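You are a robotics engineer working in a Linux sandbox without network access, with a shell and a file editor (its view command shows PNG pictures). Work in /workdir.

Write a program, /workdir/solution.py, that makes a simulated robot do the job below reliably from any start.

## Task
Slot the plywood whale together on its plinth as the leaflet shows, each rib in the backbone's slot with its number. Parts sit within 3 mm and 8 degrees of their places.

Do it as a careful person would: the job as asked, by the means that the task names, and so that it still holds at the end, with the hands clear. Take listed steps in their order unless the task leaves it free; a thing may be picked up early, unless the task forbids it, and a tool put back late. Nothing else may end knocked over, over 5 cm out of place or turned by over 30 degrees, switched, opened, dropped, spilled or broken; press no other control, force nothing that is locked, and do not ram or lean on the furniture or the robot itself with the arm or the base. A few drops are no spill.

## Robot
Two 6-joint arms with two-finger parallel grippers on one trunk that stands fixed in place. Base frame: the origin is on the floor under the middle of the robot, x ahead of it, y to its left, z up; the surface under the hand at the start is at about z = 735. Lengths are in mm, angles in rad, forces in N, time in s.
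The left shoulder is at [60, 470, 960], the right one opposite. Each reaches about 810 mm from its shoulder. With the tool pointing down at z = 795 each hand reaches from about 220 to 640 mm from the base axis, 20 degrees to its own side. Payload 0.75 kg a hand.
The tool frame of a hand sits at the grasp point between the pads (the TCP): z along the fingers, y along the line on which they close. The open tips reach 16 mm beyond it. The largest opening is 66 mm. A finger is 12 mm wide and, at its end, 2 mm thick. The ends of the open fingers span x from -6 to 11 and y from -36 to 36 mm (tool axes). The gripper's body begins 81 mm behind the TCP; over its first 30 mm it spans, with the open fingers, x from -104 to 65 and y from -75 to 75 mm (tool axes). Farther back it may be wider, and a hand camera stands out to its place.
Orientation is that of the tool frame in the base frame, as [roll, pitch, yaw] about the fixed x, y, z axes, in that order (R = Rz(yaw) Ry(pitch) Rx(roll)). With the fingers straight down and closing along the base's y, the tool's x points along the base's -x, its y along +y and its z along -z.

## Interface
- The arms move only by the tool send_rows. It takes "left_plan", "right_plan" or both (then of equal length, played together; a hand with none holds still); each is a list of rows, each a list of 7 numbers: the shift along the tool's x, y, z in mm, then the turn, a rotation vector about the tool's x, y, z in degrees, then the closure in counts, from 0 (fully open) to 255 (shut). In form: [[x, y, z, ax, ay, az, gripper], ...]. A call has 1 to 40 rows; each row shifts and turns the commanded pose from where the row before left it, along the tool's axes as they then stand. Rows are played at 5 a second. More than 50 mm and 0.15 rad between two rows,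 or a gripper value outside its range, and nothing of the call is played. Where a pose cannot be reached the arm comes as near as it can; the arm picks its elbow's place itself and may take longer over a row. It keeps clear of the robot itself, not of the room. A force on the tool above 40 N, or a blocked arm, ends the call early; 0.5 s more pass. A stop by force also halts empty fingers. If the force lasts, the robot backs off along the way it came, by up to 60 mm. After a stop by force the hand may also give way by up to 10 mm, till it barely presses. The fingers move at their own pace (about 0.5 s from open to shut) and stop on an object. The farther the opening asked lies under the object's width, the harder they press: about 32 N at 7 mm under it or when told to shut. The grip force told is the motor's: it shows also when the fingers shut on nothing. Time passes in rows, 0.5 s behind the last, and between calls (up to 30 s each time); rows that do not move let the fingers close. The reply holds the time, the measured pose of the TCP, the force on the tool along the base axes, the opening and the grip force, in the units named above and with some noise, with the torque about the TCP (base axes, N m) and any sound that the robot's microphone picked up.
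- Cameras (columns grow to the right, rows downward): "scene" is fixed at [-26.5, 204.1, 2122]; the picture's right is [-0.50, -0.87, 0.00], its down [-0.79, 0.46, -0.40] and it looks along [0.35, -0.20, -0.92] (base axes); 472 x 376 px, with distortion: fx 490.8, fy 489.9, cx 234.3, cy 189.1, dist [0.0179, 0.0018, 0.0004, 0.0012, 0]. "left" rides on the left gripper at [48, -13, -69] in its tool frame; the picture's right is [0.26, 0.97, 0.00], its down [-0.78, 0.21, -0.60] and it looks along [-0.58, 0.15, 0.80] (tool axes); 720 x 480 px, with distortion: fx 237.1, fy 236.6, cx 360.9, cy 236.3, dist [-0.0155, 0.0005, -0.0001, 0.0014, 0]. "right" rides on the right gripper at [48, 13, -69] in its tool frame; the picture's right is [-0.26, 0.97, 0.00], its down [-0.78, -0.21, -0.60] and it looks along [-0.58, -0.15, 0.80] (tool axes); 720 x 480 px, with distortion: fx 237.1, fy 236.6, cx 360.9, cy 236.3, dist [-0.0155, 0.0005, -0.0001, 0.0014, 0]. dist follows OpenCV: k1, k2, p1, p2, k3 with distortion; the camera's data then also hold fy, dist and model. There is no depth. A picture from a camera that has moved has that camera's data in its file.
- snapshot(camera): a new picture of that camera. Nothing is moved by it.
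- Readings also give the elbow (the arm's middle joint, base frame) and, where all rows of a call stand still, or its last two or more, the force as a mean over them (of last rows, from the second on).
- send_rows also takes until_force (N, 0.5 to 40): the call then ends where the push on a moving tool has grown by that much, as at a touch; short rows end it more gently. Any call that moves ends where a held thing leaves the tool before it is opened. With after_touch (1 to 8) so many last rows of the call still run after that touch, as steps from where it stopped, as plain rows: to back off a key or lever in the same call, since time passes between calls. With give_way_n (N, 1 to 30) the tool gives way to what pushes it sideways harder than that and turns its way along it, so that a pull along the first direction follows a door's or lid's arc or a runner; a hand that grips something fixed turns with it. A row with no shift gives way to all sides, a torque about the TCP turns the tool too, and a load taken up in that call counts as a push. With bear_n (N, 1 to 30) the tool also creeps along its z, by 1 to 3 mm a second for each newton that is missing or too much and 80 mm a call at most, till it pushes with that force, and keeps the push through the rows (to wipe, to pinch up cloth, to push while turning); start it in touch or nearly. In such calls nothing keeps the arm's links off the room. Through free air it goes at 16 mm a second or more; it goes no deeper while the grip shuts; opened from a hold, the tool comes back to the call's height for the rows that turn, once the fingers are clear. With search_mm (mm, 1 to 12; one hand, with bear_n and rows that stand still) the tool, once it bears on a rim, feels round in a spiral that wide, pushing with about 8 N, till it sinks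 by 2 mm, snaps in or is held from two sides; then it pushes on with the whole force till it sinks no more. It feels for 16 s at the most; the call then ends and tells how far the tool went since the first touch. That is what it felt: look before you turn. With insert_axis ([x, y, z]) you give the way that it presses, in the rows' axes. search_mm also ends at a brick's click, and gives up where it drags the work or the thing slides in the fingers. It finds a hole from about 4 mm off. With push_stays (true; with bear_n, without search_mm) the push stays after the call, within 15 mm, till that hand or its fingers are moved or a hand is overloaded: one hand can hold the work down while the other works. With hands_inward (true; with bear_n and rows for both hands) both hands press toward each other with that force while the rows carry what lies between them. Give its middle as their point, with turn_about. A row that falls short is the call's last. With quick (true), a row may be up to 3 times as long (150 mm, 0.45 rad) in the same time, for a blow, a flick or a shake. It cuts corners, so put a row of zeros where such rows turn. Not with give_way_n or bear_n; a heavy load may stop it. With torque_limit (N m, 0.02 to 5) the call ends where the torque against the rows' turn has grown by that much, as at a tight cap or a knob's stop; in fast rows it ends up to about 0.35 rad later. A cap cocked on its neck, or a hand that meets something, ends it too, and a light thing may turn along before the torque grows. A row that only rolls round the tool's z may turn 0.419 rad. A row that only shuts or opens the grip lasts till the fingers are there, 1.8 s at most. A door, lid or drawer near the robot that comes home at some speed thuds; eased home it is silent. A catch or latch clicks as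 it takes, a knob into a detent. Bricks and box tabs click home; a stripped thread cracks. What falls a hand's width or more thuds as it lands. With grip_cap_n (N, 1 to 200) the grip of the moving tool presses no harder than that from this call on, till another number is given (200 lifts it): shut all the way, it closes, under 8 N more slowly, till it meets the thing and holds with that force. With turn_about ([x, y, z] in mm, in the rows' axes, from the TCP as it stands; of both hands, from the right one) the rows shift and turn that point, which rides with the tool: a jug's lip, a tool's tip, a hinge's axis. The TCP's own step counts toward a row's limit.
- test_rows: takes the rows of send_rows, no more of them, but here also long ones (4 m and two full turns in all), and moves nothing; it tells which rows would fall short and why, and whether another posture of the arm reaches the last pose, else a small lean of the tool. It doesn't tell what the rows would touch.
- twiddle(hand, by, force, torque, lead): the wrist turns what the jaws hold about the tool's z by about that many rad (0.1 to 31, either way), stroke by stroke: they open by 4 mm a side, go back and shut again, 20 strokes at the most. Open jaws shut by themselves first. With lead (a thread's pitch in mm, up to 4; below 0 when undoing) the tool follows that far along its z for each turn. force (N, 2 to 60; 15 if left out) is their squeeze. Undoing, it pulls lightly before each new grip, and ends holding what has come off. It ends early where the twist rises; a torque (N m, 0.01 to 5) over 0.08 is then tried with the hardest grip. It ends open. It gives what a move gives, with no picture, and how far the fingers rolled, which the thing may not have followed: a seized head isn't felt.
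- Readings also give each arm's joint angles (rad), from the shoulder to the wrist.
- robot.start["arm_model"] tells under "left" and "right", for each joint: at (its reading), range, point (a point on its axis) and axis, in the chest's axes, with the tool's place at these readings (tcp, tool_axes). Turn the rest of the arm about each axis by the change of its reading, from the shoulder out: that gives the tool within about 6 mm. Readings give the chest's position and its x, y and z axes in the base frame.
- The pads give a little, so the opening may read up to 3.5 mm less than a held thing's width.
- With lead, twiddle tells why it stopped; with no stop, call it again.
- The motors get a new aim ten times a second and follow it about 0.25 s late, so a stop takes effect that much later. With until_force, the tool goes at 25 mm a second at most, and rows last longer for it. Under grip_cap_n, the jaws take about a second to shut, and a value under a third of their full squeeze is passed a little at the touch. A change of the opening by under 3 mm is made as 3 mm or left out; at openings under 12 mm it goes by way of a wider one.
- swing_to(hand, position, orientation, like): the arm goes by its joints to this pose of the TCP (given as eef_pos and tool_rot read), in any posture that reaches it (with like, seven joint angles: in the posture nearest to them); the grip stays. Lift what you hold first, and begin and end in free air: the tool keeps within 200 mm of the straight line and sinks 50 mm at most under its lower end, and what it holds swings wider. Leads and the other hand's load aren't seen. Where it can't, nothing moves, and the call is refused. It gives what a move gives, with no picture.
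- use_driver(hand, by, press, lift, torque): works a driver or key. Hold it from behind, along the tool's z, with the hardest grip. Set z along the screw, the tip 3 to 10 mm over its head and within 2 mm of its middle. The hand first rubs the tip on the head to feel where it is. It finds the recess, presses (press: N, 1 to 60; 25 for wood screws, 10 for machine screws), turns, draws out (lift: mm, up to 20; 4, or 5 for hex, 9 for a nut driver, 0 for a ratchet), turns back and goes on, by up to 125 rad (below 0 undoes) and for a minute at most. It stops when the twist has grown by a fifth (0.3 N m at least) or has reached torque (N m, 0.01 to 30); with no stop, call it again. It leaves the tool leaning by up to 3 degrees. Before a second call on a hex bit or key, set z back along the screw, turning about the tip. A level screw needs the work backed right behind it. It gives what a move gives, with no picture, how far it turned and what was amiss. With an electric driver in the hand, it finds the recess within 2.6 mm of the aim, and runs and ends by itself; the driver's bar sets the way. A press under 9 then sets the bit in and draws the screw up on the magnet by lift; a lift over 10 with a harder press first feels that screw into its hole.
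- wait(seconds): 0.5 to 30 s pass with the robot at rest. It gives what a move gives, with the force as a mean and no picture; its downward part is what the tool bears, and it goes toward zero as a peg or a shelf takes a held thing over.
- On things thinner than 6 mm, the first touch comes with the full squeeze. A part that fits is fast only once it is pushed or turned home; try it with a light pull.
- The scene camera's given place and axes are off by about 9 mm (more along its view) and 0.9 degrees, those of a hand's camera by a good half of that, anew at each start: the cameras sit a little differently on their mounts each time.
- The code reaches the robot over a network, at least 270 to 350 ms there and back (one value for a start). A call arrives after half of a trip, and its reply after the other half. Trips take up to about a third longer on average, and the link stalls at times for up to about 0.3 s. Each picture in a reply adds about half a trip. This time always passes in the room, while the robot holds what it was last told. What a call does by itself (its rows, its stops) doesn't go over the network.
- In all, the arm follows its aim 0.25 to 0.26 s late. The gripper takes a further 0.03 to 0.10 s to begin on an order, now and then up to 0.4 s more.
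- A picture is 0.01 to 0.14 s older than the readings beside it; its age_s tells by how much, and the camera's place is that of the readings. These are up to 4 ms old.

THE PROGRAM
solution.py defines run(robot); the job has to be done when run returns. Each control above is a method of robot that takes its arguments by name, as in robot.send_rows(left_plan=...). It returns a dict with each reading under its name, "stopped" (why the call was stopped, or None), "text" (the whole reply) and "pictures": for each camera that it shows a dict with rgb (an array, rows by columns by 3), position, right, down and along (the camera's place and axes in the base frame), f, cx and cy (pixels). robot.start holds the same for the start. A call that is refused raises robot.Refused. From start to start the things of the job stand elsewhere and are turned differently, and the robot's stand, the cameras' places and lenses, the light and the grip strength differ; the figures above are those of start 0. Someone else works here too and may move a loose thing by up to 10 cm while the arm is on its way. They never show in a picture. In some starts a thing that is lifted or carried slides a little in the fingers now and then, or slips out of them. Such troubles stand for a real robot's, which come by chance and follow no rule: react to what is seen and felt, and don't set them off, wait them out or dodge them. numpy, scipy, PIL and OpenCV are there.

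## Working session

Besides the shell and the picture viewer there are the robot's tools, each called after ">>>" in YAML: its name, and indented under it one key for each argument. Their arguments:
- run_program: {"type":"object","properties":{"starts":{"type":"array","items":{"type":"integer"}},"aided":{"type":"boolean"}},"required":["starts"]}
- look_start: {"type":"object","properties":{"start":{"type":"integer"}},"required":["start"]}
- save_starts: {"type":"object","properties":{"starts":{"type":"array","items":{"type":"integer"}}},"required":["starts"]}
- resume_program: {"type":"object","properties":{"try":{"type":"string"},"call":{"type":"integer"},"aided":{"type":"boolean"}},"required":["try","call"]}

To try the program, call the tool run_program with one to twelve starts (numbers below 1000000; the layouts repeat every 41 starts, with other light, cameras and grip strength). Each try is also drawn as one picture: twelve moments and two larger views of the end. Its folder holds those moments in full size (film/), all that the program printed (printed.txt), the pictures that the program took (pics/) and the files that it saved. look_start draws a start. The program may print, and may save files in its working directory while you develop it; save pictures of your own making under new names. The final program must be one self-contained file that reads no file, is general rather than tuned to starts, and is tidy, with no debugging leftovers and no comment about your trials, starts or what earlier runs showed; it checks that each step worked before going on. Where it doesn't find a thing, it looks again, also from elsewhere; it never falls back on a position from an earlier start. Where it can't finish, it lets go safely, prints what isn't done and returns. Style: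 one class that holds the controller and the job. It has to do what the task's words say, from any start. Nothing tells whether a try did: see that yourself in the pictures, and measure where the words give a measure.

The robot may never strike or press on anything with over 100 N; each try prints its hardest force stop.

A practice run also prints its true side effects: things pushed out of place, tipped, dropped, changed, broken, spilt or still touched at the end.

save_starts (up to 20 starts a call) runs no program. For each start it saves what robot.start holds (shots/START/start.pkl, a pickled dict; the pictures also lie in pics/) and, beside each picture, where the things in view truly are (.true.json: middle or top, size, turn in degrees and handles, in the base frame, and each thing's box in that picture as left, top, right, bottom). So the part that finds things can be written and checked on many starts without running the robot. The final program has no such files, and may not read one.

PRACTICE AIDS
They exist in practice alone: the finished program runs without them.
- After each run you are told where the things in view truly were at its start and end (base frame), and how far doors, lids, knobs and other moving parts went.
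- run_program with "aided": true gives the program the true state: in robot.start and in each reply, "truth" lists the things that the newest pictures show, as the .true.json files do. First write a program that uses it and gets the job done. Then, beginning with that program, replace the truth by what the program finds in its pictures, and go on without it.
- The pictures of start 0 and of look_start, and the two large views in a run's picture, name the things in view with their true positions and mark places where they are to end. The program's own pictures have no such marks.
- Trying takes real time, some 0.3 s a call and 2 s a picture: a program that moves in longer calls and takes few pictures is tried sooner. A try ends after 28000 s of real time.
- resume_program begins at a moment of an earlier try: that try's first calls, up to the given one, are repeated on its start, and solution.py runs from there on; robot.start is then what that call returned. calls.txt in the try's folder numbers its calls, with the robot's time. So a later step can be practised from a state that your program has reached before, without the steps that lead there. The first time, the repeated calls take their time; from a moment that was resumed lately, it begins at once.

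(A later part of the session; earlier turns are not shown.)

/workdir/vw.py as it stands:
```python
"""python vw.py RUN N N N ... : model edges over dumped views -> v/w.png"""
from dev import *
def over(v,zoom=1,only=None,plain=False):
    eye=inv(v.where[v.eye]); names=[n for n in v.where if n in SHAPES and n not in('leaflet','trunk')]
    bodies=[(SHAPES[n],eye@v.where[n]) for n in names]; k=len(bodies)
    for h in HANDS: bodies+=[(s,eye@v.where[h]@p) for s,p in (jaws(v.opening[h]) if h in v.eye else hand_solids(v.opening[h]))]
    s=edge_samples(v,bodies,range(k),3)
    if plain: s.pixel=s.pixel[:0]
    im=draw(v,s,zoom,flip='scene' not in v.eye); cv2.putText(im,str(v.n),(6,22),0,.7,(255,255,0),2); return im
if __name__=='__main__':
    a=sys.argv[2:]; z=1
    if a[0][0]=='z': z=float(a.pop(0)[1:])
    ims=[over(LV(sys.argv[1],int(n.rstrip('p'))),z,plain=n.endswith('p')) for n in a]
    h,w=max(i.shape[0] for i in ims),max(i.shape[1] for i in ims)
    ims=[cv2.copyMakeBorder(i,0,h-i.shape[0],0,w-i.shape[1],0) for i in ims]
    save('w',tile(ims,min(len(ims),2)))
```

View /workdir/runs/018_start0/film.png

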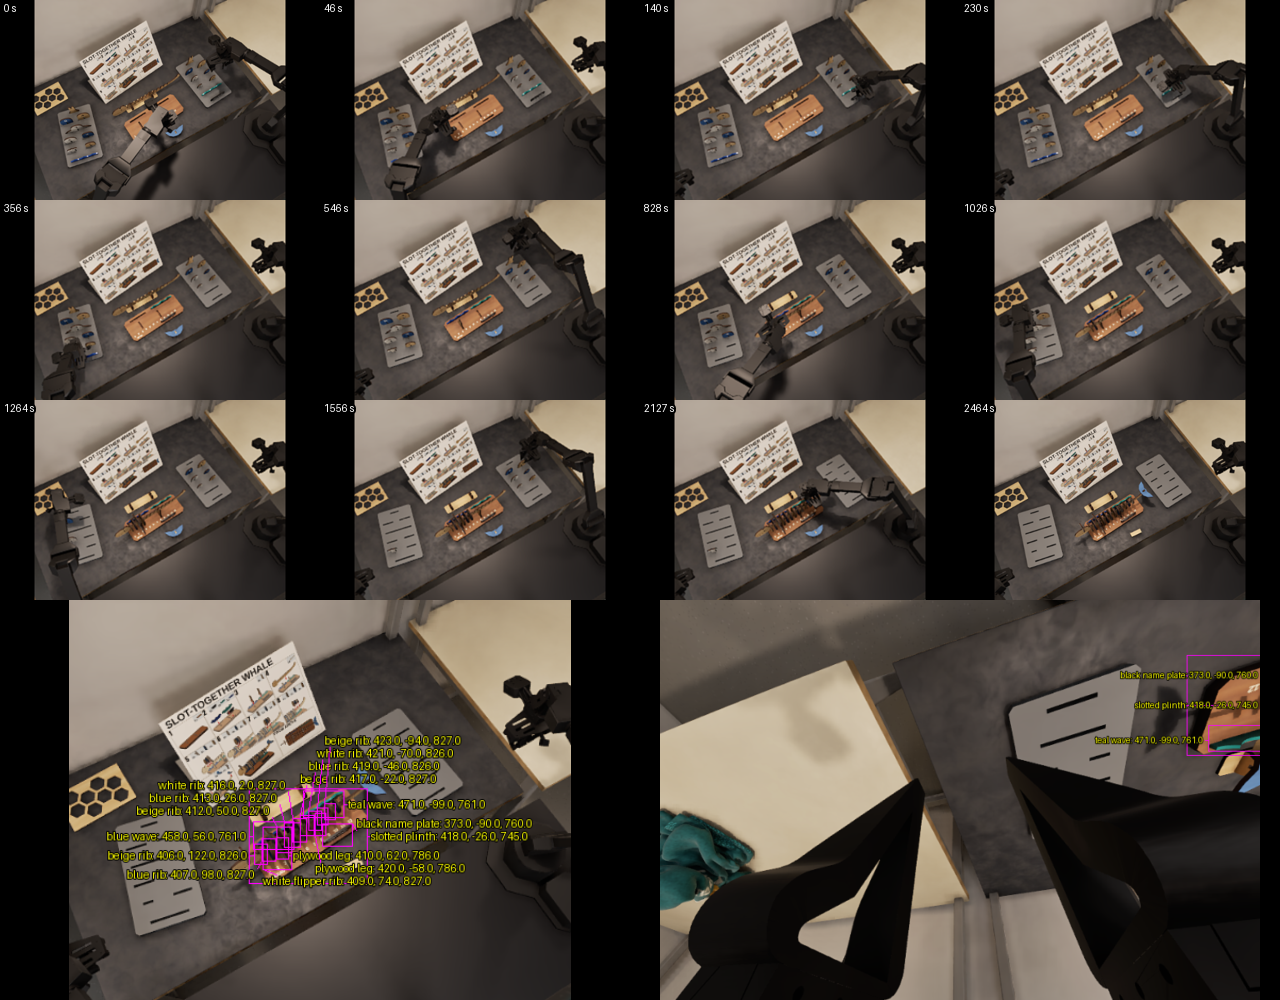

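```bash
cd /workdir && grep -E "=====|miss|seated|placed|TROUBLE" runs/018_start0/log.txt | cut -c1-170
```

```text
===== name plate [('right', array([  0.,   0.,  25.,   0., 180.,   0.]), 6.0)]
   grip miss [-0.39 -0.34  0.16  0.25  0.53  0.77]
   hover miss [-1.03  1.09 -0.12  0.09  0.06 -0.19]
   entered miss [-0.9   0.89  1.76 -0.06 -0.02  0.09]
   inside miss True [-0.28  0.48  0.91 -0.06  0.38 -0.1 ]
   seated [ 0.64  0.53  0.49  0.19 -0.57  0.07]
   placed [ 0.06  0.01 -0.49 -0.42  0.61 -0.06] backbone [ 48.66 120.23 -50.3    0.     0.    -1.45]
===== teal wave [('right', array([  0.,   0.,  27., 180.,   0.,   0.]), 6.0)]
   grip miss [-0.14 -0.43 -0.67 -0.22  0.35 -0.5 ]
   hover miss [-0.53  1.01 -1.9   0.38  0.16 -0.35]
   entered miss [ 1.   -1.09  2.31 -0.39 -0.3  -0.36]
   inside miss True [ 0.42 -0.32  0.82 -0.07 -0.12 -0.05]
   seated [ 0.3  -0.16  1.68 -0.02 -0.11 -0.12]
   placed [ 0.15  0.04  0.16  0.6  -0.17  0.04] backbone [ 48.62 120.34 -50.3    0.     0.    -1.45]
===== blue wave [('left', array([  0.,   0.,  27., 180.,   0.,   0.]), 6.0)]
   grip miss [-0.46 -0.11  0.13  0.01 -0.38  0.87]
   hover miss [-0.19 -1.09 -1.36 -0.18 -0.08 -0.15]
   entered miss [-0.67 -0.11  0.57 -0.31 -0.31 -0.09]
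   inside miss True [-0.25 -0.11 -0.06  0.02  0.06  0.05]
   seated [ 0.02 -0.27  0.3  -0.13 -0.17  0.2 ]
   placed [ 0.09  0.03 -0.05 -0.12 -0.08  0.04] backbone [ 49.13 120.65 -50.3    0.     0.    -1.54]
===== front leg [('left', array([   0.  ,    0.  ,   76.  , -120.95,  120.95,   12.71]), 27.1)]
   grip miss [ 1.72  1.08  2.54 -0.27  0.37  0.17]
   hover miss [ 0.62  0.39 -0.08  0.08 -0.02  0.05]
   entered miss [-1.19  0.32  0.91  0.03  0.26 -0.  ]
   inside miss True [-0.11  0.02  0.02 -0.09  0.08 -0.01]
   seated [-0.28 -0.04 -0.25 -0.05  0.08  0.07]
   placed [-0.13  0.04 -0.49 -0.14 -0.   -0.  ] backbone [ 49.17 120.6  -50.3    0.     0.    -1.47]
===== hind leg [('right', array([   6.73,    0.  ,   76.71, -178.46,   -0.  ,   23.49]), 6.0)]
   grip miss [-0.78 -1.   -1.27  0.29  0.13 -0.07]
   hover miss [-0.33  0.83 -0.17  0.04  0.07 -0.52]
   entered miss [ 0.42  0.3   1.02  0.07 -0.21 -0.24]
   inside miss True [-0.1   0.55 -0.1  -0.3  -0.51 -0.22]
   seated [-0.06  0.52  0.36  0.16 -0.11  0.06]
   placed [ 0.04  0.09 -0.12 -0.18  0.19  0.01] backbone [ 49.07 120.76 -50.3    0.     0.    -1.52]
===== backbone [('left', array([ -76.  ,   -4.12,   30.28, -105.38, -105.38,  -36.28]), 41.7)]
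   grip miss [-0.89 -0.24 -0.42  0.21  0.21  0.33]
   hover miss [ 0.17 -0.11  0.63 -0.03 -0.23 -0.14]
   entered miss [-0.93 -0.81 -1.9   0.31  0.91 -1.1 ]
   inside miss True [ 0.59  0.23  0.81  0.09 -0.19  0.18]
   hover miss [-0.07 -0.81 -0.49 -0.26  0.08  0.05]
   entered miss [ 0.22  0.07  1.58  0.41  0.58 -1.18]
   inside miss True [-0.55 -0.02 -0.69  0.13 -0.06  0.01]
   seated [-0.2  -0.18  0.16  0.13 -0.06 -0.04]
   placed [ 0.03  0.06  0.02 -0.12 -0.18  0.11] backbone [ 0.03  0.06  0.02 -0.12 -0.18  0.11]
===== rib 1 [('left', array([  14.  ,    0.  ,   51.13, -173.87,   -0.  ,   46.59]), 6.0)]
   grip miss [-0.58 -1.4  -2.41  0.56  0.29  0.19]
   hover miss [ 0.05  0.55  1.14  0.31  0.03 -0.19]
   entered miss [-0.84  0.87  1.49 -0.03  0.16 -0.38]
   inside miss True [-1.36  0.07  0.03  0.3   0.35  0.41]
   hover miss [ 0.23  1.67  0.11  0.23 -0.34 -0.28]
   entered miss [ 0.87 -3.77 -1.91 -1.03 -0.59  0.14]
   inside miss True [ 0.05 -0.34 -0.98 -0.15  0.18 -0.05]
   seated [-0.04 -0.1   0.63  0.22 -0.15  0.39]
   placed [-0.02 -0.02 -0.41  0.14 -0.12  0.21] backbone [-0.19  0.03  0.64 -0.05 -0.08  0.25]
===== rib 2 [('left', array([   5.44,    0.  ,   64.92, -178.46,   -0.  ,   23.49]), 6.0)]
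   grip miss [-0.12  1.19  1.1  -0.22  0.06 -0.06]
   hover miss [-0.77  0.58  0.33  0.14  0.02  0.12]
   entered miss [ 0.8  -0.58 -1.87 -0.76 -0.19 -0.08]
   inside miss True [ 1.42  0.31 -0.85 -0.04 -0.08  0.08]
   hover miss [ 0.55 -0.23 -1.03 -0.32 -0.24 -0.54]
   entered miss [ 0.27 -1.25  0.27 -0.82 -0.28 -0.57]
   inside miss True [ 0.57 -1.24 -2.1  -1.5  -0.42 -0.79]
   seated [ 0.37 -0.35 -0.15 -0.34 -0.06 -0.19]
   placed [ 0.32 -0.16  0.16 -0.23  0.67 -0.1 ] backbone [-1.07 -0.29  0.66 -0.06 -0.44  0.53]
===== rib 3 [('left', array([  0.  ,   0.  ,  71.12, 180.  ,   0.  ,   0.  ]), 6.0)]
   grip miss [-1.16 -0.25  0.58  0.02 -0.3   0.05]
   hover miss [ 1.15  0.65  0.37  0.03 -0.16  0.1 ]
   entered miss [-0.6  -0.44 -0.17  0.33  0.3   0.11]
   inside miss True [-0.09  0.17  0.16  0.23  0.19  0.1 ]
   hover miss [ 0.19 -0.37 -1.3  -0.02 -0.07  0.43]
   entered miss [0.22 0.03 0.48 0.09 0.22 0.32]
   inside miss True [-0.28 -0.2   2.43 -0.03  0.1  -0.18]
   seated [-0.27 -0.06 -0.34  0.19  0.15 -0.19]
   placed [-0.25  0.1  -0.57  0.38  0.2  -0.15] backbone [ 0.76  0.17  0.5   0.41 -0.5   0.13]
===== rib 4 [('left', array([  0. ,   0. ,  73.8,   0. , 180. ,   0. ]), 6.0)]
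   grip miss [ 0.69 -0.22  1.72  0.18  0.52  0.06]
   hover miss [ 0.06 -0.58 -0.97 -0.08  0.04 -0.14]
   entered miss [ 1.88 -1.75 -2.88 -0.79 -0.69 -0.12]
   inside miss True [-0.33  0.61  0.14  0.17  0.64  0.26]
   hover miss [-0.12  1.36  1.87  0.35  0.14 -0.12]
   entered miss [-0.14 -0.16  0.26 -0.17  0.03 -0.22]
   inside miss True [-0.01  0.19  0.29 -0.02 -0.32 -0.04]
   seated [-0.12  0.32  0.37  0.26  0.01 -0.05]
   placed [-0.06 -0.06 -0.11 -0.1  -0.36 -0.02] backbone [ 0.45  0.52  0.39  0.34 -0.23 -0.02]
===== rib 5 [('left', array([   5.95,    0.  ,   70.82,   -0.  , -165.  ,   -0.  ]), 6.0)]
   grip miss [-0.97 -1.02  2.1   0.33  0.2   0.21]
   hover miss [-0.11 -0.92 -1.57 -0.27 -0.07  0.15]
   entered miss [ 0.54  0.92  1.89  0.29 -0.37 -0.  ]
   inside miss True [ 0.2  -0.07 -0.66 -0.02  0.18  0.05]
   hover miss [ 0.45 -0.39  1.45  0.12 -0.15  0.22]
   entered miss [ 0.38 -1.22  0.4  -0.54  0.21 -0.33]
   inside miss True [ 0.04 -0.34  1.47 -0.11 -0.19  0.15]
   seated [-0.14 -0.28 -0.07 -0.03  0.22  0.1 ]
   placed [ 0.06 -0.14 -0.08  0.02  0.06  0.17] backbone [ 0.16  0.26  0.41  0.12 -0.16 -0.1 ]
===== rib 6 [('left', array([   5.69,    0.  ,   67.57,   -0.  , -165.  ,   -0.  ]), 6.0)]
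   grip miss [-0.22 -0.64  0.68  0.18 -0.08  0.39]
   hover miss [ 0.02 -2.84 -2.32 -0.36 -0.16  0.15]
   entered miss [-0.36 -0.66  0.24 -0.19 -0.45  0.11]
   inside miss True [ 0.73  2.28  1.95  0.33 -0.39 -0.01]
   hover miss [ 0.16  0.94  0.58  0.05  0.37 -0.38]
   entered miss [ 0.36 -0.35 -0.84 -0.62  0.27 -0.31]
   inside miss True [-0.23  0.33  1.85  0.14  0.06 -0.19]
   seated [-0.34  0.28  2.57  0.09  0.14 -0.59]
   placed [-0.02  0.   -0.1  -0.11 -0.14 -0.02] backbone [ 1.39  0.57  0.2   0.31 -0.33  0.04]
===== rib 7 [('right', array([   5.18,    0.  ,   62.94,   -0.  , -165.  ,   -0.  ]), 6.0)]
   grip miss [ 0.39  0.08  0.36 -0.25 -0.29 -0.21]
   hover miss [-0.05  0.1   1.37 -0.14  0.14 -0.12]
   entered miss [-0.45 -0.27 -0.08  0.16 -0.05  0.14]
   inside miss True [-0.41  0.07 -0.78  0.06  0.36 -0.06]
   hover miss [ 0.14 -0.5   0.48  0.09 -0.    0.19]
   entered miss [ 0.2   1.05 -0.81  0.71 -0.12  0.08]
   inside miss True [ 0.11 -0.26  0.18 -0.05 -0.09  0.4 ]
   seated [ 0.33  0.02 -0.74  0.08 -0.19 -0.46]
   placed [ 0.02  0.05 -0.11 -0.24  0.09 -0.16] backbone [ 0.28  0.35  0.08  0.28 -0.19 -0.1 ]
===== rib 8 [('right', array([   5.31,    0.  ,   60.  ,   -0.  , -165.  ,   -0.  ]), 6.0)]
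   grip miss [ 0.48  0.33 -0.55 -0.13  0.24  0.3 ]
   hover miss [-0.19 -0.11  0.31 -0.32  0.15 -0.13]
   entered miss [ 0.36  0.65 -1.34  0.43 -0.19 -0.32]
   inside miss True [-1.42 -0.45  2.81 -0.14 -0.07 -0.19]
   hover miss [-0.99 -1.21  3.11  0.03 -0.07 -0.37]
   entered miss [ 1.03  2.38 -5.11  1.16 -0.75 -0.16]
   inside miss True [ 0.35 -0.35 -1.75 -0.22  0.2  -0.91]
   seated [ 0.05  0.18 -0.02 -0.06 -0.05 -0.65]
   placed [ 0.35  0.03  0.05 -0.36  2.06 -0.19] backbone [-0.17  1.79  0.47  0.39 -0.39  1.09]
===== rib 9 [('right', array([   0.  ,    0.  ,   30.44, -127.28,  127.28,    0.  ]), 45.0)]
   grip miss [ 0.49  0.19  1.    0.27  0.05 -0.16]
   hover miss [ 0.63 -0.32 -0.94 -0.22 -0.12  0.06]
   entered miss [-0.01  0.28  3.63 -0.02  0.13  0.  ]
   inside miss True [ 0.13  0.07  0.96 -0.17 -0.26  1.06]
   hover miss [ 0.23 -0.13  1.7  -0.05  0.39  0.06]
   entered miss [-0.1   0.36  1.25  0.24  0.37  0.34]
   inside miss True [-0.21  0.19  2.4  -0.17  1.16 -0.41]
   seated [ 0.53  0.22 -0.51  0.08 -0.18  0.13]
   placed [ 0.18 -0.03 -0.63 -0.22  0.4   0.06] backbone [ 0.49  0.82  0.   -0.04 -0.26 -0.16]
===== rib 10 [('right', array([   0.  ,    0.  ,   27.43, -127.28,  127.28,    0.  ]), 39.8)]
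   grip miss [ 0.18 -0.29 -0.25 -0.09 -0.25  0.07]
   hover miss [-0.18 -0.78  0.67  0.03  0.23 -0.06]
   entered miss [ 0.39  0.51  0.35  0.63 -0.01  0.15]
   inside miss True [ 0.59 -0.15  0.36 -0.05  0.28  0.18]
   hover miss [ 0.25  0.48 -0.3   0.08 -0.01 -0.21]
   entered miss [ 0.54  0.7  -0.26  0.34 -0.27 -0.12]
   inside miss True [-0.06 -0.64  0.46 -0.39  0.45  0.1 ]
   seated [ 0.24 -0.15 -0.39 -0.06  0.04  0.05]
   placed [ 0.13 -0.03 -0.21  0.03  0.35  0.05] backbone [ 0.46  0.07 -0.15 -0.39 -0.15 -0.53]
===== rib 11 [('right', array([   0.  ,    0.  ,   24.8 , -127.28,  127.28,    0.  ]), 35.8)]
   grip miss [ 0.6   0.47  0.84 -0.14  0.14 -0.08]
   hover miss [ 0.26  0.12  0.47  0.04 -0.03 -0.01]
   entered miss [ 0.57  0.83 -1.03  0.49 -0.5   0.14]
   inside miss True [-0.17 -0.06 -0.03  0.02  0.1   0.1 ]
   hover miss [ 0.21 -0.36 -0.87 -0.05 -0.29  0.32]
   entered miss [ 1.42  1.28  0.34  0.38 -0.59  0.41]
   inside miss True [-0.03  0.2   0.48  0.1   0.3  -0.41]
   seated [ 0.1   0.01  0.82 -0.12 -0.01 -0.13]
   placed [ 0.01  0.01 -0.02  0.19 -0.01  0.01] backbone [ 0.26  0.12 -0.25 -0.14 -0.03 -0.38]
===== rib 12 [('right', array([   0.  ,    0.  ,   32.16, -127.28,  127.28,    0.  ]), 30.8)]
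   grip miss [-0.53 -0.24 -0.18 -0.15  0.03 -0.06]
   hover miss [-0.41 -0.26 -0.06 -0.04  0.2   0.11]
   entered miss [ 0.61  0.37 -0.57  0.42 -0.33  0.2 ]
   inside miss True [ 1.41  0.05 -1.33  0.18 -0.42 -0.08]
   hover miss [ 0.21  0.6   0.67 -0.17 -0.02  0.01]
   entered miss [ 0.52  0.38 -0.68 -0.02 -0.35 -0.02]
   inside miss True [-0.17  0.01  0.49 -0.15  0.14 -0.11]
   seated [ 0.35  0.13 -0.34  0.05 -0.2   0.02]
   placed [ 0.15 -0.06 -0.66 -0.18  0.4  -0.05] backbone [ 0.93 -0.12 -0.2   0.12 -0.13 -0.48]
===== fluke [('right', array([  0. ,  -2.5,  -1.6, -90. ,  -0. ,  -0. ]), np.float64(35.4))]
   grip miss [ 1.67  0.55  1.82 -0.1   0.12  0.16]
   hover miss [ 0.39 -0.5   0.01 -0.09 -0.05 -0.04]
   entered miss [ 0.36  0.96  1.15  0.36 -0.05 -0.52]
   inside miss True [ 0.42 -0.4   0.12 -0.05 -0.12 -0.36]
   seated [ 0.41 -0.89  0.21  0.03  0.45  0.53]
   placed [ 0.29 -0.01  0.23  0.01  0.31  0.06] backbone [ 0.05 -0.27 -0.14  0.15 -0.15 -0.42]
===== spout [('left', array([  0.  ,   0.  ,  54.52,   0.  , 180.  ,   0.  ]), 6.0)]
   grip miss [-0.08  0.04  0.17 -0.04  0.1  -0.11]
   hover miss [ 0.05 -0.26 -0.12 -0.08 -0.    0.06]
   entered miss [ 0.62  2.14 -0.69  0.9   0.38  0.36]
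   inside miss True [-0.71 -0.98 -0.94  0.07 -0.19 -0.17]
   hover miss [-0.19 -1.07 -0.68  0.06 -0.27 -0.11]
   entered miss [-0.39  0.51 -1.33  0.53  0.35  0.01]
   inside miss True [-0.1   0.36 -2.27  0.33 -0.38  0.04]
   seated [-0.06  0.2   1.72  0.66  0.15  0.14]
   placed [0.1  0.01 1.   0.03 0.23 0.12] backbone [ 0.86 -0.22  0.19  0.08 -0.58 -0.49]
```

```bash
cd /workdir && export OMP_NUM_THREADS=1 && awk '/===== fluke/,/===== spout/' runs/018_start0/log.txt | cut -c1-260 | tail -n 75
```

```text
  reg 241 right camera fluke:199/215 moved [-0.2   0.22 -0.18 -0.13 -0.07 -0.01]
 > enter right
r t 2287.5 at [283.6 -77.7 769.5] lag [  1  -2  -6  21   2 -12] F [1.1, 1.6, 1.7] op 47.4  
r t 2289.2 at [283.9 -76.7 768.7] lag [  1  -1  -6  21   0 -13] F [-1.0, -0.9, 3.0] op 47.4  
r t 2290.6 at [282.4 -79.5 763.6] lag [  1  -1  -4  18   2 -11] F [-2.0, -2.8, 2.6] op 47.4  
   grip miss [ 1.67  0.55  1.82 -0.1   0.12  0.16]
r t 2292.2 at [282.3 -79.6 763.3] lag [  1   0  -5  20   3 -12] F [-1.4, -2.7, 2.2] op 33.9  
r t 2293.7 at [282.2 -79.8 763.3] lag [  2  11   1  16  -1 -10] F [0.9, 0.2, -0.2] op 33.9  
 > back_off right 8 50
 > advance right 5 False
r t 2295.3 at [282.  -79.9 767.7] lag [  2  28   0  17   2 -11] F [1.7, 2.4, -5.0] op 33.9  
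r t 2296.8 at [282.4 -79.1 772.2] lag [  1  26  -7  21  -4 -14] F [4.8, 7.2, -5.3] op 33.9  
r t 2298.8 at [281.8 -80.1 822.3] lag [  0  26   6  21   3 -13] F [0.1, 0.1, -5.8] op 33.9  
  reg 242 right camera fluke:214/227 moved [-0.  0.  0.  0.  0.  0.]
   in hand [-1.71 -0.16 -1.71 -0.09 -0.64 -0.34]
 > set_in right fluke
 > travel right
r t 2304.9 at [ 436.6 -215.1  943. ] lag [ 1 22  8  2 -2  2] F [1.6, 1.3, -4.7] op 33.9  
  reg 243 right camera plinth:103/103 backbone:53/110 rib6:0/1 rib10:7/57 rib12:29/50 rib11:27/68 rib9:15/62 rib7:9/19 rib8:13/70 nameplate:16/27 tealwave:45/48 hindleg:10/19 fluke:174/223 moved [-3.27  0.81  2.74  0.11  0.34  0.08]
  reg 243 right camera plinth:99/99 backbone:55/113 rib10:7/56 rib12:28/48 rib11:26/70 rib9:12/64 rib7:8/19 rib8:13/75 nameplate:16/29 tealwave:44/47 hindleg:9/18 fluke:175/224 moved [-3.27  0.87  2.46  0.12  0.22  0.06]
  reg 243 right camera plinth:99/99 backbone:55/112 rib6:0/1 rib10:7/56 rib12:30/50 rib11:27/70 rib9:12/64 rib7:10/22 rib8:12/74 nameplate:17/29 tealwave:44/47 hindleg:11/20 fluke:175/223 moved [-3.26  0.9   2.4   0.12  0.19  0.04]
   in hand [-1.74 -0.15 -1.74 -0.2  -0.57 -0.32]
 > advance right 14
r t 2308.2 at [ 436.5 -211.   927.5] lag [ 2 -7 -7  7  1 -1] F [1.3, 0.5, 3.5] op 33.9  
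r t 2309.9 at [ 437.4 -212.3  915.2] lag [ -2  -2 -14   7   9  -6] F [1.2, 0.0, 3.3] op 33.9  
r t 2311.5 at [ 436.7 -212.6  902.9] lag [-1 -6 -6  8  1 -2] F [1.5, 0.1, 2.5] op 33.9  
  reg 244 right camera plinth:43/43 backbone:54/114 rib10:6/73 rib12:36/73 rib11:32/83 rib9:22/84 rib7:0/3 rib8:10/18 nameplate:21/45 tealwave:28/34 hindleg:10/24 fluke:175/225 moved [-0.    0.54  0.29  0.05 -0.08 -0.04]
  reg 244 right camera plinth:44/44 backbone:54/115 rib10:6/75 rib12:37/72 rib11:30/82 rib9:22/84 rib7:0/3 rib8:10/18 nameplate:21/45 tealwave:28/36 hindleg:13/27 fluke:175/226 moved [-0.03  0.48  0.27  0.04 -0.07  0.  ]
  reg 244 right camera plinth:44/44 backbone:54/115 rib10:6/75 rib12:37/72 rib11:30/82 rib9:22/83 rib7:0/3 rib8:10/18 nameplate:21/45 tealwave:28/36 hindleg:13/27 fluke:175/226 moved [-0.03  0.48  0.27  0.04 -0.07 -0.  ]
   in hand [-1.75 -0.14 -1.76 -0.3  -0.52 -0.33]
 > advance right 6 True
r t 2314.2 at [ 437.2 -211.7  896.1] lag [  1  -3 -11   6   4   2] F [0.6, 0.6, 2.8] op 33.9  
r t 2315.7 at [ 436.8 -212.4  891.3] lag [ -2  -6 -10   9   6   1] F [0.1, 0.9, 3.3] op 33.9  
  reg 245 right camera plinth:45/45 backbone:45/112 rib10:11/79 rib12:37/76 rib11:34/87 rib9:26/55 rib8:10/11 nameplate:16/35 tealwave:22/25 hindleg:15/27 fluke:181/228 moved [ 0.04  0.2   0.05  0.   -0.05 -0.02]
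  reg 245 right camera plinth:40/40 backbone:44/111 rib10:11/78 rib12:39/79 rib11:33/85 rib9:24/52 rib8:10/11 nameplate:20/41 tealwave:21/24 hindleg:14/26 fluke:181/228 moved [-0.05  0.23  0.02 -0.   -0.04 -0.01]
  reg 245 right camera plinth:40/40 backbone:43/111 rib10:11/78 rib12:39/79 rib11:33/85 rib9:24/52 rib8:10/11 nameplate:20/41 tealwave:21/24 hindleg:14/26 fluke:181/228 moved [-0.05  0.23  0.02 -0.   -0.04 -0.01]
   in hand [-1.75 -0.13 -1.78 -0.36 -0.5  -0.34]
   hover miss [ 0.39 -0.5   0.01 -0.09 -0.05 -0.04]
 > enter right 1.5 True
r t 2318.5 at [ 437.3 -211.6  889.8] lag [-2 -3 -9  6  3 -2] F [-0.1, 0.1, 2.1] op 33.9  
r t 2320.2 at [ 437.7 -212.2  889.4] lag [-2 -4 -7  4  1 -1] F [0.8, 1.2, 3.8] op 33.9  
r t 2321.6 at [ 436.9 -213.5  882.1] lag [-1 -3 -7  7  1  0] F [-3.0, -1.1, 1.4] op 33.9  
   entered miss [ 0.36  0.96  1.15  0.36 -0.05 -0.52]
 > advance right 3 False
r t 2323.2 at [ 436.7 -212.1  881. ] lag [  1  25 -13   7  10   4] F [8.6, 5.6, -0.7] op 33.9  
r t 2324.9 at [ 436.1 -212.4  877.8] lag [ 1 -8 -6  3  3  2] F [1.3, 2.1, 3.1] op 33.9  
  reg 246 right camera plinth:40/40 backbone:58/127 rib10:22/86 rib12:32/85 rib11:37/97 rib9:13/28 rib8:4/4 nameplate:20/39 tealwave:13/15 hindleg:19/30 fluke:175/213 moved [ 0.04 -0.13  0.03 -0.01 -0.   -0.06]
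  reg 246 right camera plinth:43/43 backbone:58/127 rib10:19/82 rib12:31/84 rib11:38/99 rib9:13/28 rib8:4/4 nameplate:18/38 tealwave:13/15 hindleg:19/30 fluke:175/213 moved [ 0.04 -0.12  0.03 -0.01 -0.   -0.08]
  reg 246 right camera plinth:43/43 backbone:58/127 rib10:20/80 rib12:32/85 rib11:38/99 rib9:13/28 rib8:4/4 nameplate:18/38 tealwave:13/15 hindleg:19/30 fluke:175/213 moved [ 0.04 -0.12  0.03 -0.01 -0.   -0.07]
   in hand [-1.71 -0.11 -1.77 -0.39 -0.4  -0.39]
   inside miss True [ 0.42 -0.4   0.12 -0.05 -0.12 -0.36]
 > advance right 3.5 False
r t 2327.8 at [ 436.4 -212.7  875.4] lag [  3  -5 -12   4  10   5] F [0.7, 0.0, 2.9] op 33.9  
r t 2329.4 at [ 436.8 -212.2  871.9] lag [  1  -6 -10   7   3  -7] F [1.1, 0.2, 2.3] op 33.9  
  reg 247 right camera plinth:31/31 backbone:69/148 rib10:14/81 rib12:36/93 rib11:35/100 rib9:7/14 rib8:1/1 nameplate:22/30 tealwave:14/15 hindleg:21/37 fluke:170/205 moved [-0.06  0.22 -0.05 -0.02 -0.01  0.01]
  reg 247 right camera plinth:31/31 backbone:71/146 rib10:13/80 rib12:35/92 rib11:34/100 rib9:8/19 rib8:1/1 nameplate:21/31 tealwave:15/15 hindleg:23/39 fluke:170/205 moved [-0.09  0.27 -0.06 -0.02 -0.02 -0.01]
  reg 247 right camera plinth:31/31 backbone:71/146 rib10:13/80 rib12:35/92 rib11:34/100 rib9:8/19 rib8:1/1 nameplate:21/31 tealwave:15/15 hindleg:23/39 fluke:170/205 moved [-0.09  0.27 -0.06 -0.02 -0.02 -0.01]
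   in hand [-1.71 -0.11 -1.77 -0.41 -0.4  -0.41]
   seated [ 0.41 -0.89  0.21  0.03  0.45  0.53]
 > let_go right fluke
r t 2332.2 at [ 435.7 -212.3  871.4] lag [-1 11 -1  5  4  1] F [-0.3, 0.1, -1.8] op 33.9  
r t 2333.9 at [ 436.1 -212.7  871.6] lag [-1 10 -1  9  4 -1] F [1.5, 2.2, -1.6] op 43.8  
 > back_off right 26 45
 > advance right 5 False
r t 2335.5 at [ 436.1 -212.9  876.7] lag [ 0 24  5  7  1 -1] F [-0.5, 0.3, -5.0] op 43.8  
r t 2336.9 at [ 435.6 -213.1  881.2] lag [ 2 23  6  4  2 -1] F [-0.1, 0.3, -4.2] op 43.8  
r t 2338.4 at [ 435.7 -212.9  886.5] lag [ 2 20  8  2 -1  0] F [-1.1, -0.7, -4.5] op 43.8  
r t 2340.0 at [ 435.7 -212.8  889.1] lag [ 1 20  5  6  2 -4] F [0.3, -0.3, -3.6] op 43.8  
r t 2341.5 at [ 435.8 -212.7  894.4] lag [-2 23  5  8  3 -5] F [-0.4, 0.3, -5.0] op 43.8  
r t 2342.9 at [ 436.1 -212.9  898.4] lag [-2 24  4  8  2 -6] F [0.7, -0.1, -4.1] op 43.8  
r t 2344.9 at [ 435.8 -213.   943.1] lag [ 2 23  7  7 -1 -5] F [0.1, 1.2, -4.1] op 43.8  
  reg 248 right camera plinth:82/82 backbone:57/115 fluke:94/94 rib6:3/3 rib10:4/54 rib12:26/46 rib11:32/68 rib9:18/68 rib7:9/22 rib8:19/70 nameplate:18/43 tealwave:42/46 hindleg:10/20 moved [ 0.62 -0.22 -0.38 -0.03 -0.14  0.02]
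   placed [ 0.29 -0.01  0.23  0.01  0.31  0.06] backbone [ 0.05 -0.27 -0.14  0.15 -0.15 -0.42]
 > install spout
===== spout [('left', array([  0.  ,   0.  ,  54.52,   0.  , 180.  ,   0.  ]), 6.0)]
```

```bash
cd /workdir && for s in 8 2; do echo "#### $s"; grep -E "=====|placed|TROUBLE|False" runs/018_start$s/log.txt | cut -c1-150; done
```

```text
#### 8
===== name plate [('right', array([  0.,   0.,  25., 180.,   0.,   0.]), 6.0)]
 > advance right 6 False
 > advance right 5 False
 > advance right 3 False
   inside miss False [-1.81  0.68  6.44  0.07 -0.11  0.2 ]
 > advance right 5 False
 > advance right 3 False
 > advance right 3.5 False
 > advance right 5 False
   placed [ 0.08 -0.08 -0.26  0.03  0.17 -0.  ] backbone [-30.87 137.42 -50.3    0.     0.    -5.78]
===== teal wave [('right', array([  0.,   0.,  27., 180.,   0.,   0.]), 6.0)]
 > advance right 6 False
 > advance right 5 False
 > advance right 3 False
 > advance right 3.5 False
 > advance right 5 False
   placed [ 0.15 -0.02 -0.31  0.23  0.05  0.02] backbone [-31.23 137.36 -50.3    0.     0.    -5.7 ]
===== blue wave [('left', array([  48.42,    0.  ,   27.31, -178.46,   -0.  ,   23.49]), 6.0)]
 > advance left 6 False
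 > advance left 5 False
 > advance left 3 False
 > advance left 3.5 False
 > advance left 5 False
   placed [ 0.12  0.   -0.11 -0.25  0.06 -0.05] backbone [-31.3  136.92 -50.3    0.     0.    -5.59]
===== front leg [('left', array([  0. ,   0. ,  76.6, 180. ,   0. ,   0. ]), 6.0)]
 > advance left 6 False
 > advance left 5 False
 > advance left 3 False
 > advance left 3.5 False
 > advance left 5 False
   placed [ 0.13  0.02 -0.1   0.1  -0.25 -0.1 ] backbone [-31.34 137.06 -50.3    0.     0.    -5.54]
===== hind leg [('right', array([  0. ,   0. ,  76.6,   0. , 180. ,   0. ]), 6.0)]
 > advance right 6 False
 > advance right 5 False
 > advance right 3 False
 > advance right 3.5 False
 > advance right 5 False
   placed [-0.14  0.04 -0.08 -0.05  0.17 -0.08] backbone [-31.11 137.18 -50.3    0.     0.    -5.63]
===== backbone [('left', array([-64.,   0.,  25.,   0., 180.,   0.]), 6.0)]
 > advance left 6 False
 > advance left 5 False
 > advance left 3 False
 > advance left 4 False
 > enter left 1.5 False
 > advance left 3 False
 > advance left 3.5 False
 > advance left 5 False
   placed [ 0.57  0.06 -0.16 -0.26 -0.68 -0.19] backbone [ 0.57  0.06 -0.16 -0.26 -0.68 -0.19]
===== rib 1 [('left', array([   0.  ,    0.  ,   33.58,  120.95, -120.95,   12.71]), 51.8)]
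 > advance left 6 False
 > advance left 5 False
 > advance left 3 False
 > advance left 4 False
 > enter left 1.5 False
 > advance left 3 False
 > advance left 3.5 False
 > advance left 5 False
   placed [ 0.02 -0.18 -0.78 -0.02 -0.19  0.01] backbone [ 0.19  0.09 -0.44 -0.23  0.09 -0.26]
===== rib 2 [('left', array([   5.44,    0.  ,   64.92, -178.46,   -0.  ,   23.49]), 6.0)]
 > advance left 6 False
 > advance left 5 False
 > advance left 3 False
 > advance left 4 False
 > enter left 1.5 False
 > advance left 3 False
 > advance left 3.5 False
 > advance left 5 False
   placed [ 0.1   0.13 -0.7   0.02 -0.28  0.18] backbone [-0.52 -0.61  0.46  0.19 -0.24 -0.7 ]
===== rib 3 [('left', array([  0.  ,   0.  ,  71.12, 180.  ,   0.  ,   0.  ]), 6.0)]
 > advance left 6 False
 > advance left 5 False
 > advance left 3 False
 > advance left 4 False
 > enter left 1.5 False
 > advance left 3 False
 > advance left 3.5 False
 > advance left 5 False
   placed [ 0.18  0.09 -0.64 -0.18  0.2   0.12] backbone [-2.33 -0.35  2.24 -0.05 -1.88 -0.1 ]
===== rib 4 [('left', array([  0. ,   0. ,  73.8, 180. ,   0. ,   0. ]), 6.0)]
 > advance left 6 False
 > advance left 5 False
 > advance left 3 False
 > advance left 4 False
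 > enter left 1.5 False
 > advance left 3 False
 > advance left 3.5 False
 > advance left 5 False
   placed [-0.01  0.07 -0.87  0.32 -0.25  0.4 ] backbone [-0.72  0.2   1.71  0.32 -0.77 -0.07]
===== rib 5 [('left', array([  0. ,   0. ,  71.6, 180. ,   0. ,   0. ]), 6.0)]
 > advance left 6 False
 > advance left 5 False
 > advance left 3 False
 > advance left 4 False
 > enter left 1.5 False
 > advance left 3 False
 > advance left 3.5 False
 > advance left 5 False
   placed [-0.24  0.22  0.11  0.14 -0.96 -0.38] backbone [ 1.1   2.06  0.89 -0.31 -0.6   0.9 ]
===== rib 6 [('left', array([ -5.69,   0.  ,  67.57, 178.46,   0.  ,  23.49]), 6.0)]
 > advance left 6 False
 > advance left 5 False
 > advance left 3 False
 > advance left 4 False
 > enter left 1.5 False
 > advance left 3 False
 > advance left 3.5 False
 > advance left 5 False
   placed [-0.01  0.   -1.09  0.36 -0.    0.02] backbone [-1.4   0.91  0.77 -0.1  -0.12  0.05]
===== rib 7 [('right', array([   5.18,    0.  ,   62.94,   -0.  , -165.  ,   -0.  ]), 6.0)]
 > advance right 6 False
 > advance right 5 False
 > advance right 3 False
 > advance right 4 False
 > enter right 1.5 False
 > advance right 3 False
 > advance right 3.5 False
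 > advance right 5 False
   placed [ 0.03  0.01 -0.12 -0.12  0.16  0.03] backbone [-0.74  0.3   0.39 -0.27 -0.26 -0.09]
===== rib 8 [('right', array([   5.31,    0.  ,   60.  ,   -0.  , -165.  ,   -0.  ]), 6.0)]
 > advance right 6 False
 > advance right 5 False
 > advance right 3 False
 > advance right 4 False
 > enter right 1.5 False
 > advance right 3 False
 > advance right 3.5 False
 > advance right 5 False
   placed [ 0.37 -0.03  0.11 -0.28  2.01 -0.38] backbone [-0.42  1.6   0.75 -0.67 -0.35  0.85]
===== rib 9 [('right', array([   0.  ,    0.  ,   30.43,  120.95, -120.95,   12.71]), 45.0)]
 > advance right 6 False
 > advance right 5 False
 > advance right 3 False
 > advance right 4 False
 > enter right 1.5 False
 > advance right 3 False
 > advance right 3.5 False
 > advance right 5 False
   placed [-0.02  0.04 -0.4  -0.05 -0.1   0.05] backbone [ 0.26  0.68  0.09 -0.34 -0.25 -0.27]
===== rib 10 [('right', array([   0.  ,    0.  ,   27.43,  120.95, -120.95,   12.71]), 39.8)]
 > advance right 6 False
 > advance right 5 False
 > advance right 3 False
 > advance right 4 False
 > enter right 1.5 False
 > advance right 3 False
 > advance right 3.5 False
 > advance right 5 False
   placed [-0.   -0.01 -0.48 -0.11 -0.05  0.02] backbone [ 0.64  0.29  0.03 -0.23 -0.23 -0.25]
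===== rib 11 [('right', array([   9.9,    0. ,   29.3,   -0. , -135. ,   -0. ]), 6.0)]
 > advance right 6 False
 > advance right 5 False
 > advance right 3 False
 > advance right 4 False
 > enter right 1.5 False
 > advance right 3 False
 > advance right 3.5 False
 > advance right 5 False
 > advance right 3 False
 > advance right 4 False
 > enter right 1.5 False
 > advance right 3 False
 > advance right 5 False
 > advance right 3 False
 > advance right 4 False
 > enter right 1.5 False
 > advance right 3 False
 > advance right 3.5 False
!! TROUBLE in set_in Lost plinth
#### 2
===== name plate [('right', array([  0.,   0.,  25.,   0., 180.,   0.]), 6.0)]
 > advance right 6 False
 > advance right 5 False
 > advance right 3 False
 > advance right 3.5 False
 > advance right 5 False
   placed [-0.1   0.07 -0.18 -0.37 -0.25  0.  ] backbone [  7.84 114.96 -50.3    0.     0.     0.76]
===== teal wave [('right', array([  0.,   0.,  27., 180.,   0.,   0.]), 6.0)]
 > advance right 6 False
 > advance right 5 False
 > advance right 3 False
 > advance right 3.5 False
 > advance right 5 False
   placed [ 0.09  0.   -0.3  -0.    0.2  -0.14] backbone [  7.65 115.11 -50.3    0.     0.     0.73]
===== blue wave [('left', array([-47.,   0.,  26., 180.,   0.,   0.]), 6.0)]
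 > advance left 6 False
 > advance left 5 False
 > advance left 3 False
 > advance left 3.5 False
 > advance left 5 False
   placed [ 0.01 -0.06 -0.35 -0.02 -0.88  0.02] backbone [  8.06 114.95 -50.3    0.     0.     0.75]
===== front leg [('left', array([  0. ,   0. ,  76.6, 180. ,   0. ,   0. ]), 6.0)]
 > advance left 6 False
 > advance left 5 False
 > advance left 3 False
 > advance left 3.5 False
 > advance left 5 False
   placed [ 0.1  -0.03 -0.47  0.21 -0.11 -0.21] backbone [  8.13 114.56 -50.3    0.     0.     0.8 ]
===== hind leg [('right', array([  0. ,   0. ,  76.6, 180. ,   0. ,   0. ]), 6.0)]
 > advance right 6 False
 > advance right 5 False
 > advance right 3 False
 > advance right 3.5 False
 > advance right 5 False
   placed [ 0.15  0.04 -0.28 -0.27 -0.22  0.03] backbone [  8.47 114.49 -50.3    0.     0.     0.76]
===== backbone [('right', array([ -28.  ,   -4.12,   30.28, -105.38, -105.38,  -36.28]), 41.7)]
 > advance right 4 False
 > advance right 5 False
 > advance right 3 False
 > advance right 4 False
 > enter right 1.5 False
 > advance right 3 False
 > advance right 3.5 False
 > advance right 5 False
   placed [ 0.3  -0.12 -0.01 -0.03 -0.01 -0.11] backbone [ 0.3  -0.12 -0.01 -0.03 -0.01 -0.11]
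===== rib 1 [('left', array([  16.97,    0.  ,   43.85,   -0.  , -135.  ,   -0.  ]), 6.0)]
 > advance left 6 False
 > advance left 5 False
 > advance left 3 False
 > advance left 4 False
 > enter left 1.5 False
 > advance left 3 False
 > advance left 3.5 False
 > advance left 5 False
   placed [-0.05 -0.07 -0.64 -0.47 -0.22  0.07] backbone [-0.31 -0.35 -0.2  -0.11 -0.13 -0.41]
===== rib 2 [('left', array([   5.44,    0.  ,   64.92, -178.46,   -0.  ,   23.49]), 6.0)]
 > advance left 6 False
 > advance left 5 False
 > advance left 3 False
 > advance left 4 False
 > enter left 1.5 False
 > advance left 3 False
 > advance left 3.5 False
 > advance left 5 False
   placed [-0.06  0.02 -0.38 -0.24 -0.03  0.08] backbone [ 0.48 -0.49  0.15 -0.18 -0.12 -0.45]
===== rib 3 [('left', array([ -5.95,   0.  ,  70.34, 178.46,   0.  ,  23.49]), 6.0)]
 > advance left 6 False
 > advance left 5 False
 > advance left 3 False
 > advance left 4 False
 > enter left 1.5 False
 > advance left 3 False
 > advance left 3.5 False
 > advance left 5 False
   placed [ 0.38  0.15 -0.37  0.44 -0.41  0.07] backbone [-0.66 -0.51  0.63  0.2  -0.4  -0.5 ]
===== rib 4 [('left', array([ -6.21,   0.  ,  72.98, 178.46,   0.  ,  23.49]), 6.0)]
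 > advance left 6 False
 > advance left 5 False
 > advance left 3 False
 > advance left 4 False
 > enter left 1.5 False
 > advance left 3 False
 > advance left 3.5 False
 > advance left 5 False
   placed [-0.07 -0.17  0.37 -0.05 -0.19 -0.27] backbone [-5.26 -0.61  1.05  0.28 -2.13  0.06]
===== rib 5 [('left', array([   5.95,    0.  ,   70.82,   -0.  , -165.  ,   -0.  ]), 6.0)]
 > advance left 6 False
 > advance left 5 False
 > advance left 3 False
 > advance left 4 False
 > enter left 1.5 False
 > advance left 3 False
 > advance left 3.5 False
 > advance left 5 False
   placed [ 0.02  0.11  0.06 -0.06 -0.02 -0.16] backbone [-3.44  1.32  4.27  0.63 -3.57  0.7 ]
===== rib 6 [('left', array([ -5.69,   0.  ,  67.57, 178.46,   0.  ,  23.49]), 6.0)]
 > advance left 6 False
 > advance left 5 False
 > advance left 3 False
 > advance left 4 False
 > enter left 1.5 False
 > advance left 3 False
 > advance left 3.5 False
 > advance left 5 False
   placed [-0.04 -0.04 -0.34  0.25 -0.21 -0.16] backbone [-3.58  2.09  5.87 -0.85 -4.    1.17]
===== rib 7 [('right', array([ -5.18,   0.  ,  62.94, 178.46,   0.  ,  23.49]), 6.0)]
 > advance right 6 False
 > advance right 5 False
 > advance right 3 False
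 > advance right 4 False
 > advance right 5 False
 > advance right 3 False
 > advance right 4 False
 > enter right 1.5 False
 > advance right 3 False
 > advance right 3.5 False
 > advance right 5 False
   placed [-0.05  0.09 -0.8   0.18  0.41  0.5 ] backbone [-3.82  0.8   6.12 -0.09 -4.1   0.09]
===== rib 8 [('right', array([   5.31,    0.  ,   60.  ,   -0.  , -165.  ,   -0.  ]), 6.0)]
 > advance right 6 False
 > advance right 5 False
 > advance right 3 False
 > advance right 4 False
 > enter right 1.5 False
 > advance right 3 False
 > advance right 3.5 False
 > advance right 5 False
   placed [-0.06 -0.09 -0.1  -0.16  0.15 -0.01] backbone [-4.22  0.59  5.76 -0.15 -3.91 -0.05]
===== rib 9 [('right', array([   0.  ,    0.  ,   30.43,  120.95, -120.95,   12.71]), 45.0)]
 > advance right 6 False
 > advance right 5 False
 > advance right 3 False
 > advance right 4 False
 > enter right 1.5 False
 > advance right 3 False
 > advance right 3.5 False
 > advance right 5 False
   placed [ 0.02 -0.   -0.34 -0.15  0.07  0.01] backbone [-3.46  0.14  5.51 -0.19 -4.   -0.3 ]
===== rib 10 [('right', array([   0.  ,    0.  ,   27.43,  120.95, -120.95,   12.71]), 39.8)]
 > advance right 6 False
 > advance right 5 False
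 > advance right 3 False
 > advance right 4 False
 > enter right 1.5 False
 > advance right 3 False
 > advance right 3.5 False
 > advance right 5 False
   placed [ 0.   -0.08 -0.32 -0.01 -0.11 -0.02] backbone [-3.86  0.48  5.78 -0.21 -3.88  0.35]
===== rib 11 [('right', array([ -9.9 ,   0.  ,  29.3 , 166.3 ,   0.  ,  68.88]), 6.0)]
 > advance right 6 False
 > advance right 5 False
 > advance right 3 False
 > advance right 4 False
 > enter right 1.5 False
 > advance right 3 False
 > advance right 3.5 False
!! TROUBLE in set_in Lost plinth
```

```bash
cd /workdir && export OMP_NUM_THREADS=1 && awk '/===== spout/,0' runs/018_start0/log.txt | cut -c1-200 | head -12; tail -n 12 runs/018_start0/log.txt | cut -c1-250; ls runs/018_start0/film; tail -n 8 runs/018_start0/calls.txt | cut -c1-200; python vw.py 018_start0 243 245 248 248p
```

```text
===== spout [('left', array([  0.  ,   0.  ,  54.52,   0.  , 180.  ,   0.  ]), 6.0)]
 > pick left spout
 > travel right
r t 2351.7 at [ 302.9 -560.   999.4] lag [  5   7  -4 -12  -7   5] F [5.9, -1.8, 1.4] op 43.8  
 > travel left 24.0
l t 2357.8 at [450.6 432.9 884.6] lag [-3 -5 15 21 -1 -8] F [-5.3, 1.2, 1.0] op 25.0  
 > grip left spout
  reg 249 left camera leftrack:513/562 spout:41/43 moved [-0.74  1.3   0.03  0.24  0.13  0.28]
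 > advance left 15 True
l t 2360.0 at [457.9 434.2 873. ] lag [ -4  -6   1  25  -4 -16] F [1.2, 1.4, 3.4] op 25.0  
l t 2361.6 at [457.1 434.1 858.7] lag [ -3  -6   2  25  -7 -16] F [0.2, -0.4, 3.5] op 25.0  
l t 2363.3 at [456.8 433.9 845.3] lag [ -2  -3  -4  25  -1 -15] F [0.9, 0.0, 2.5] op 25.0  
 > advance left 5 False
l t 2447.4 at [409.4 163.5 906.4] lag [-3 19  7  8 -1 -4] F [0.1, 0.1, -3.9] op 25.0  
l t 2448.8 at [409.4 163.1 911. ] lag [-2 20  6  8  0 -4] F [0.4, 0.1, -4.5] op 25.0  
l t 2450.5 at [408.5 163.9 915.7] lag [-2 16  4  8 -1 -4] F [6.1, -4.9, -1.9] op 25.0  
l t 2452.1 at [408.6 163.7 919.4] lag [-2 17 11  8 -2 -4] F [0.0, -0.2, -4.6] op 25.0  
l t 2453.8 at [409.3 163.1 924.4] lag [-2 19  5  7  1 -4] F [0.7, -0.2, -4.8] op 25.0  
l t 2455.4 at [408.8 163.6 929. ] lag [ 1 17  8  7  0 -4] F [0.0, -0.9, -3.9] op 25.0  
l t 2457.5 at [409.  164.  974.4] lag [ 0 17  7 12  2 -5] F [0.2, -0.6, -4.0] op 25.0  
  reg 261 left camera plinth:76/76 backbone:85/113 rib1:32/55 spout:36/41 rib2:40/72 rib6:21/60 rib3:84/120 rib4:28/84 rib5:31/78 rib9:5/12 rib7:17/58 rib8:18/44 bluewave:5/5 tealwave:5/11 hindleg:4/8 moved [-0.63  0.2  -0.56 -0.15  0.17  0.25]
   placed [0.1  0.01 1.   0.03 0.23 0.12] backbone [ 0.86 -0.22  0.19  0.08 -0.58 -0.49]
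 > travel left
l t 2463.7 at [300.3 557.8 994.6] lag [ -7  12   8  20  -6 -12] F [6.1, 2.4, 2.2] op 25.0  
00_0s.png
01_46s.png
02_140s.png
03_230s.png
04_356s.png
05_546s.png
06_828s.png
07_1026s.png
08_1264s.png
09_1556s.png
10_2127s.png
11_2464s.png
1466 2448.8 s send_rows
1467 2450.5 s send_rows
1468 2452.1 s send_rows
1469 2453.8 s send_rows
1470 2455.4 s send_rows
1471 2457.5 s send_rows
1472 2457.8 s snapshot
1473 2463.7 s send_rows
```

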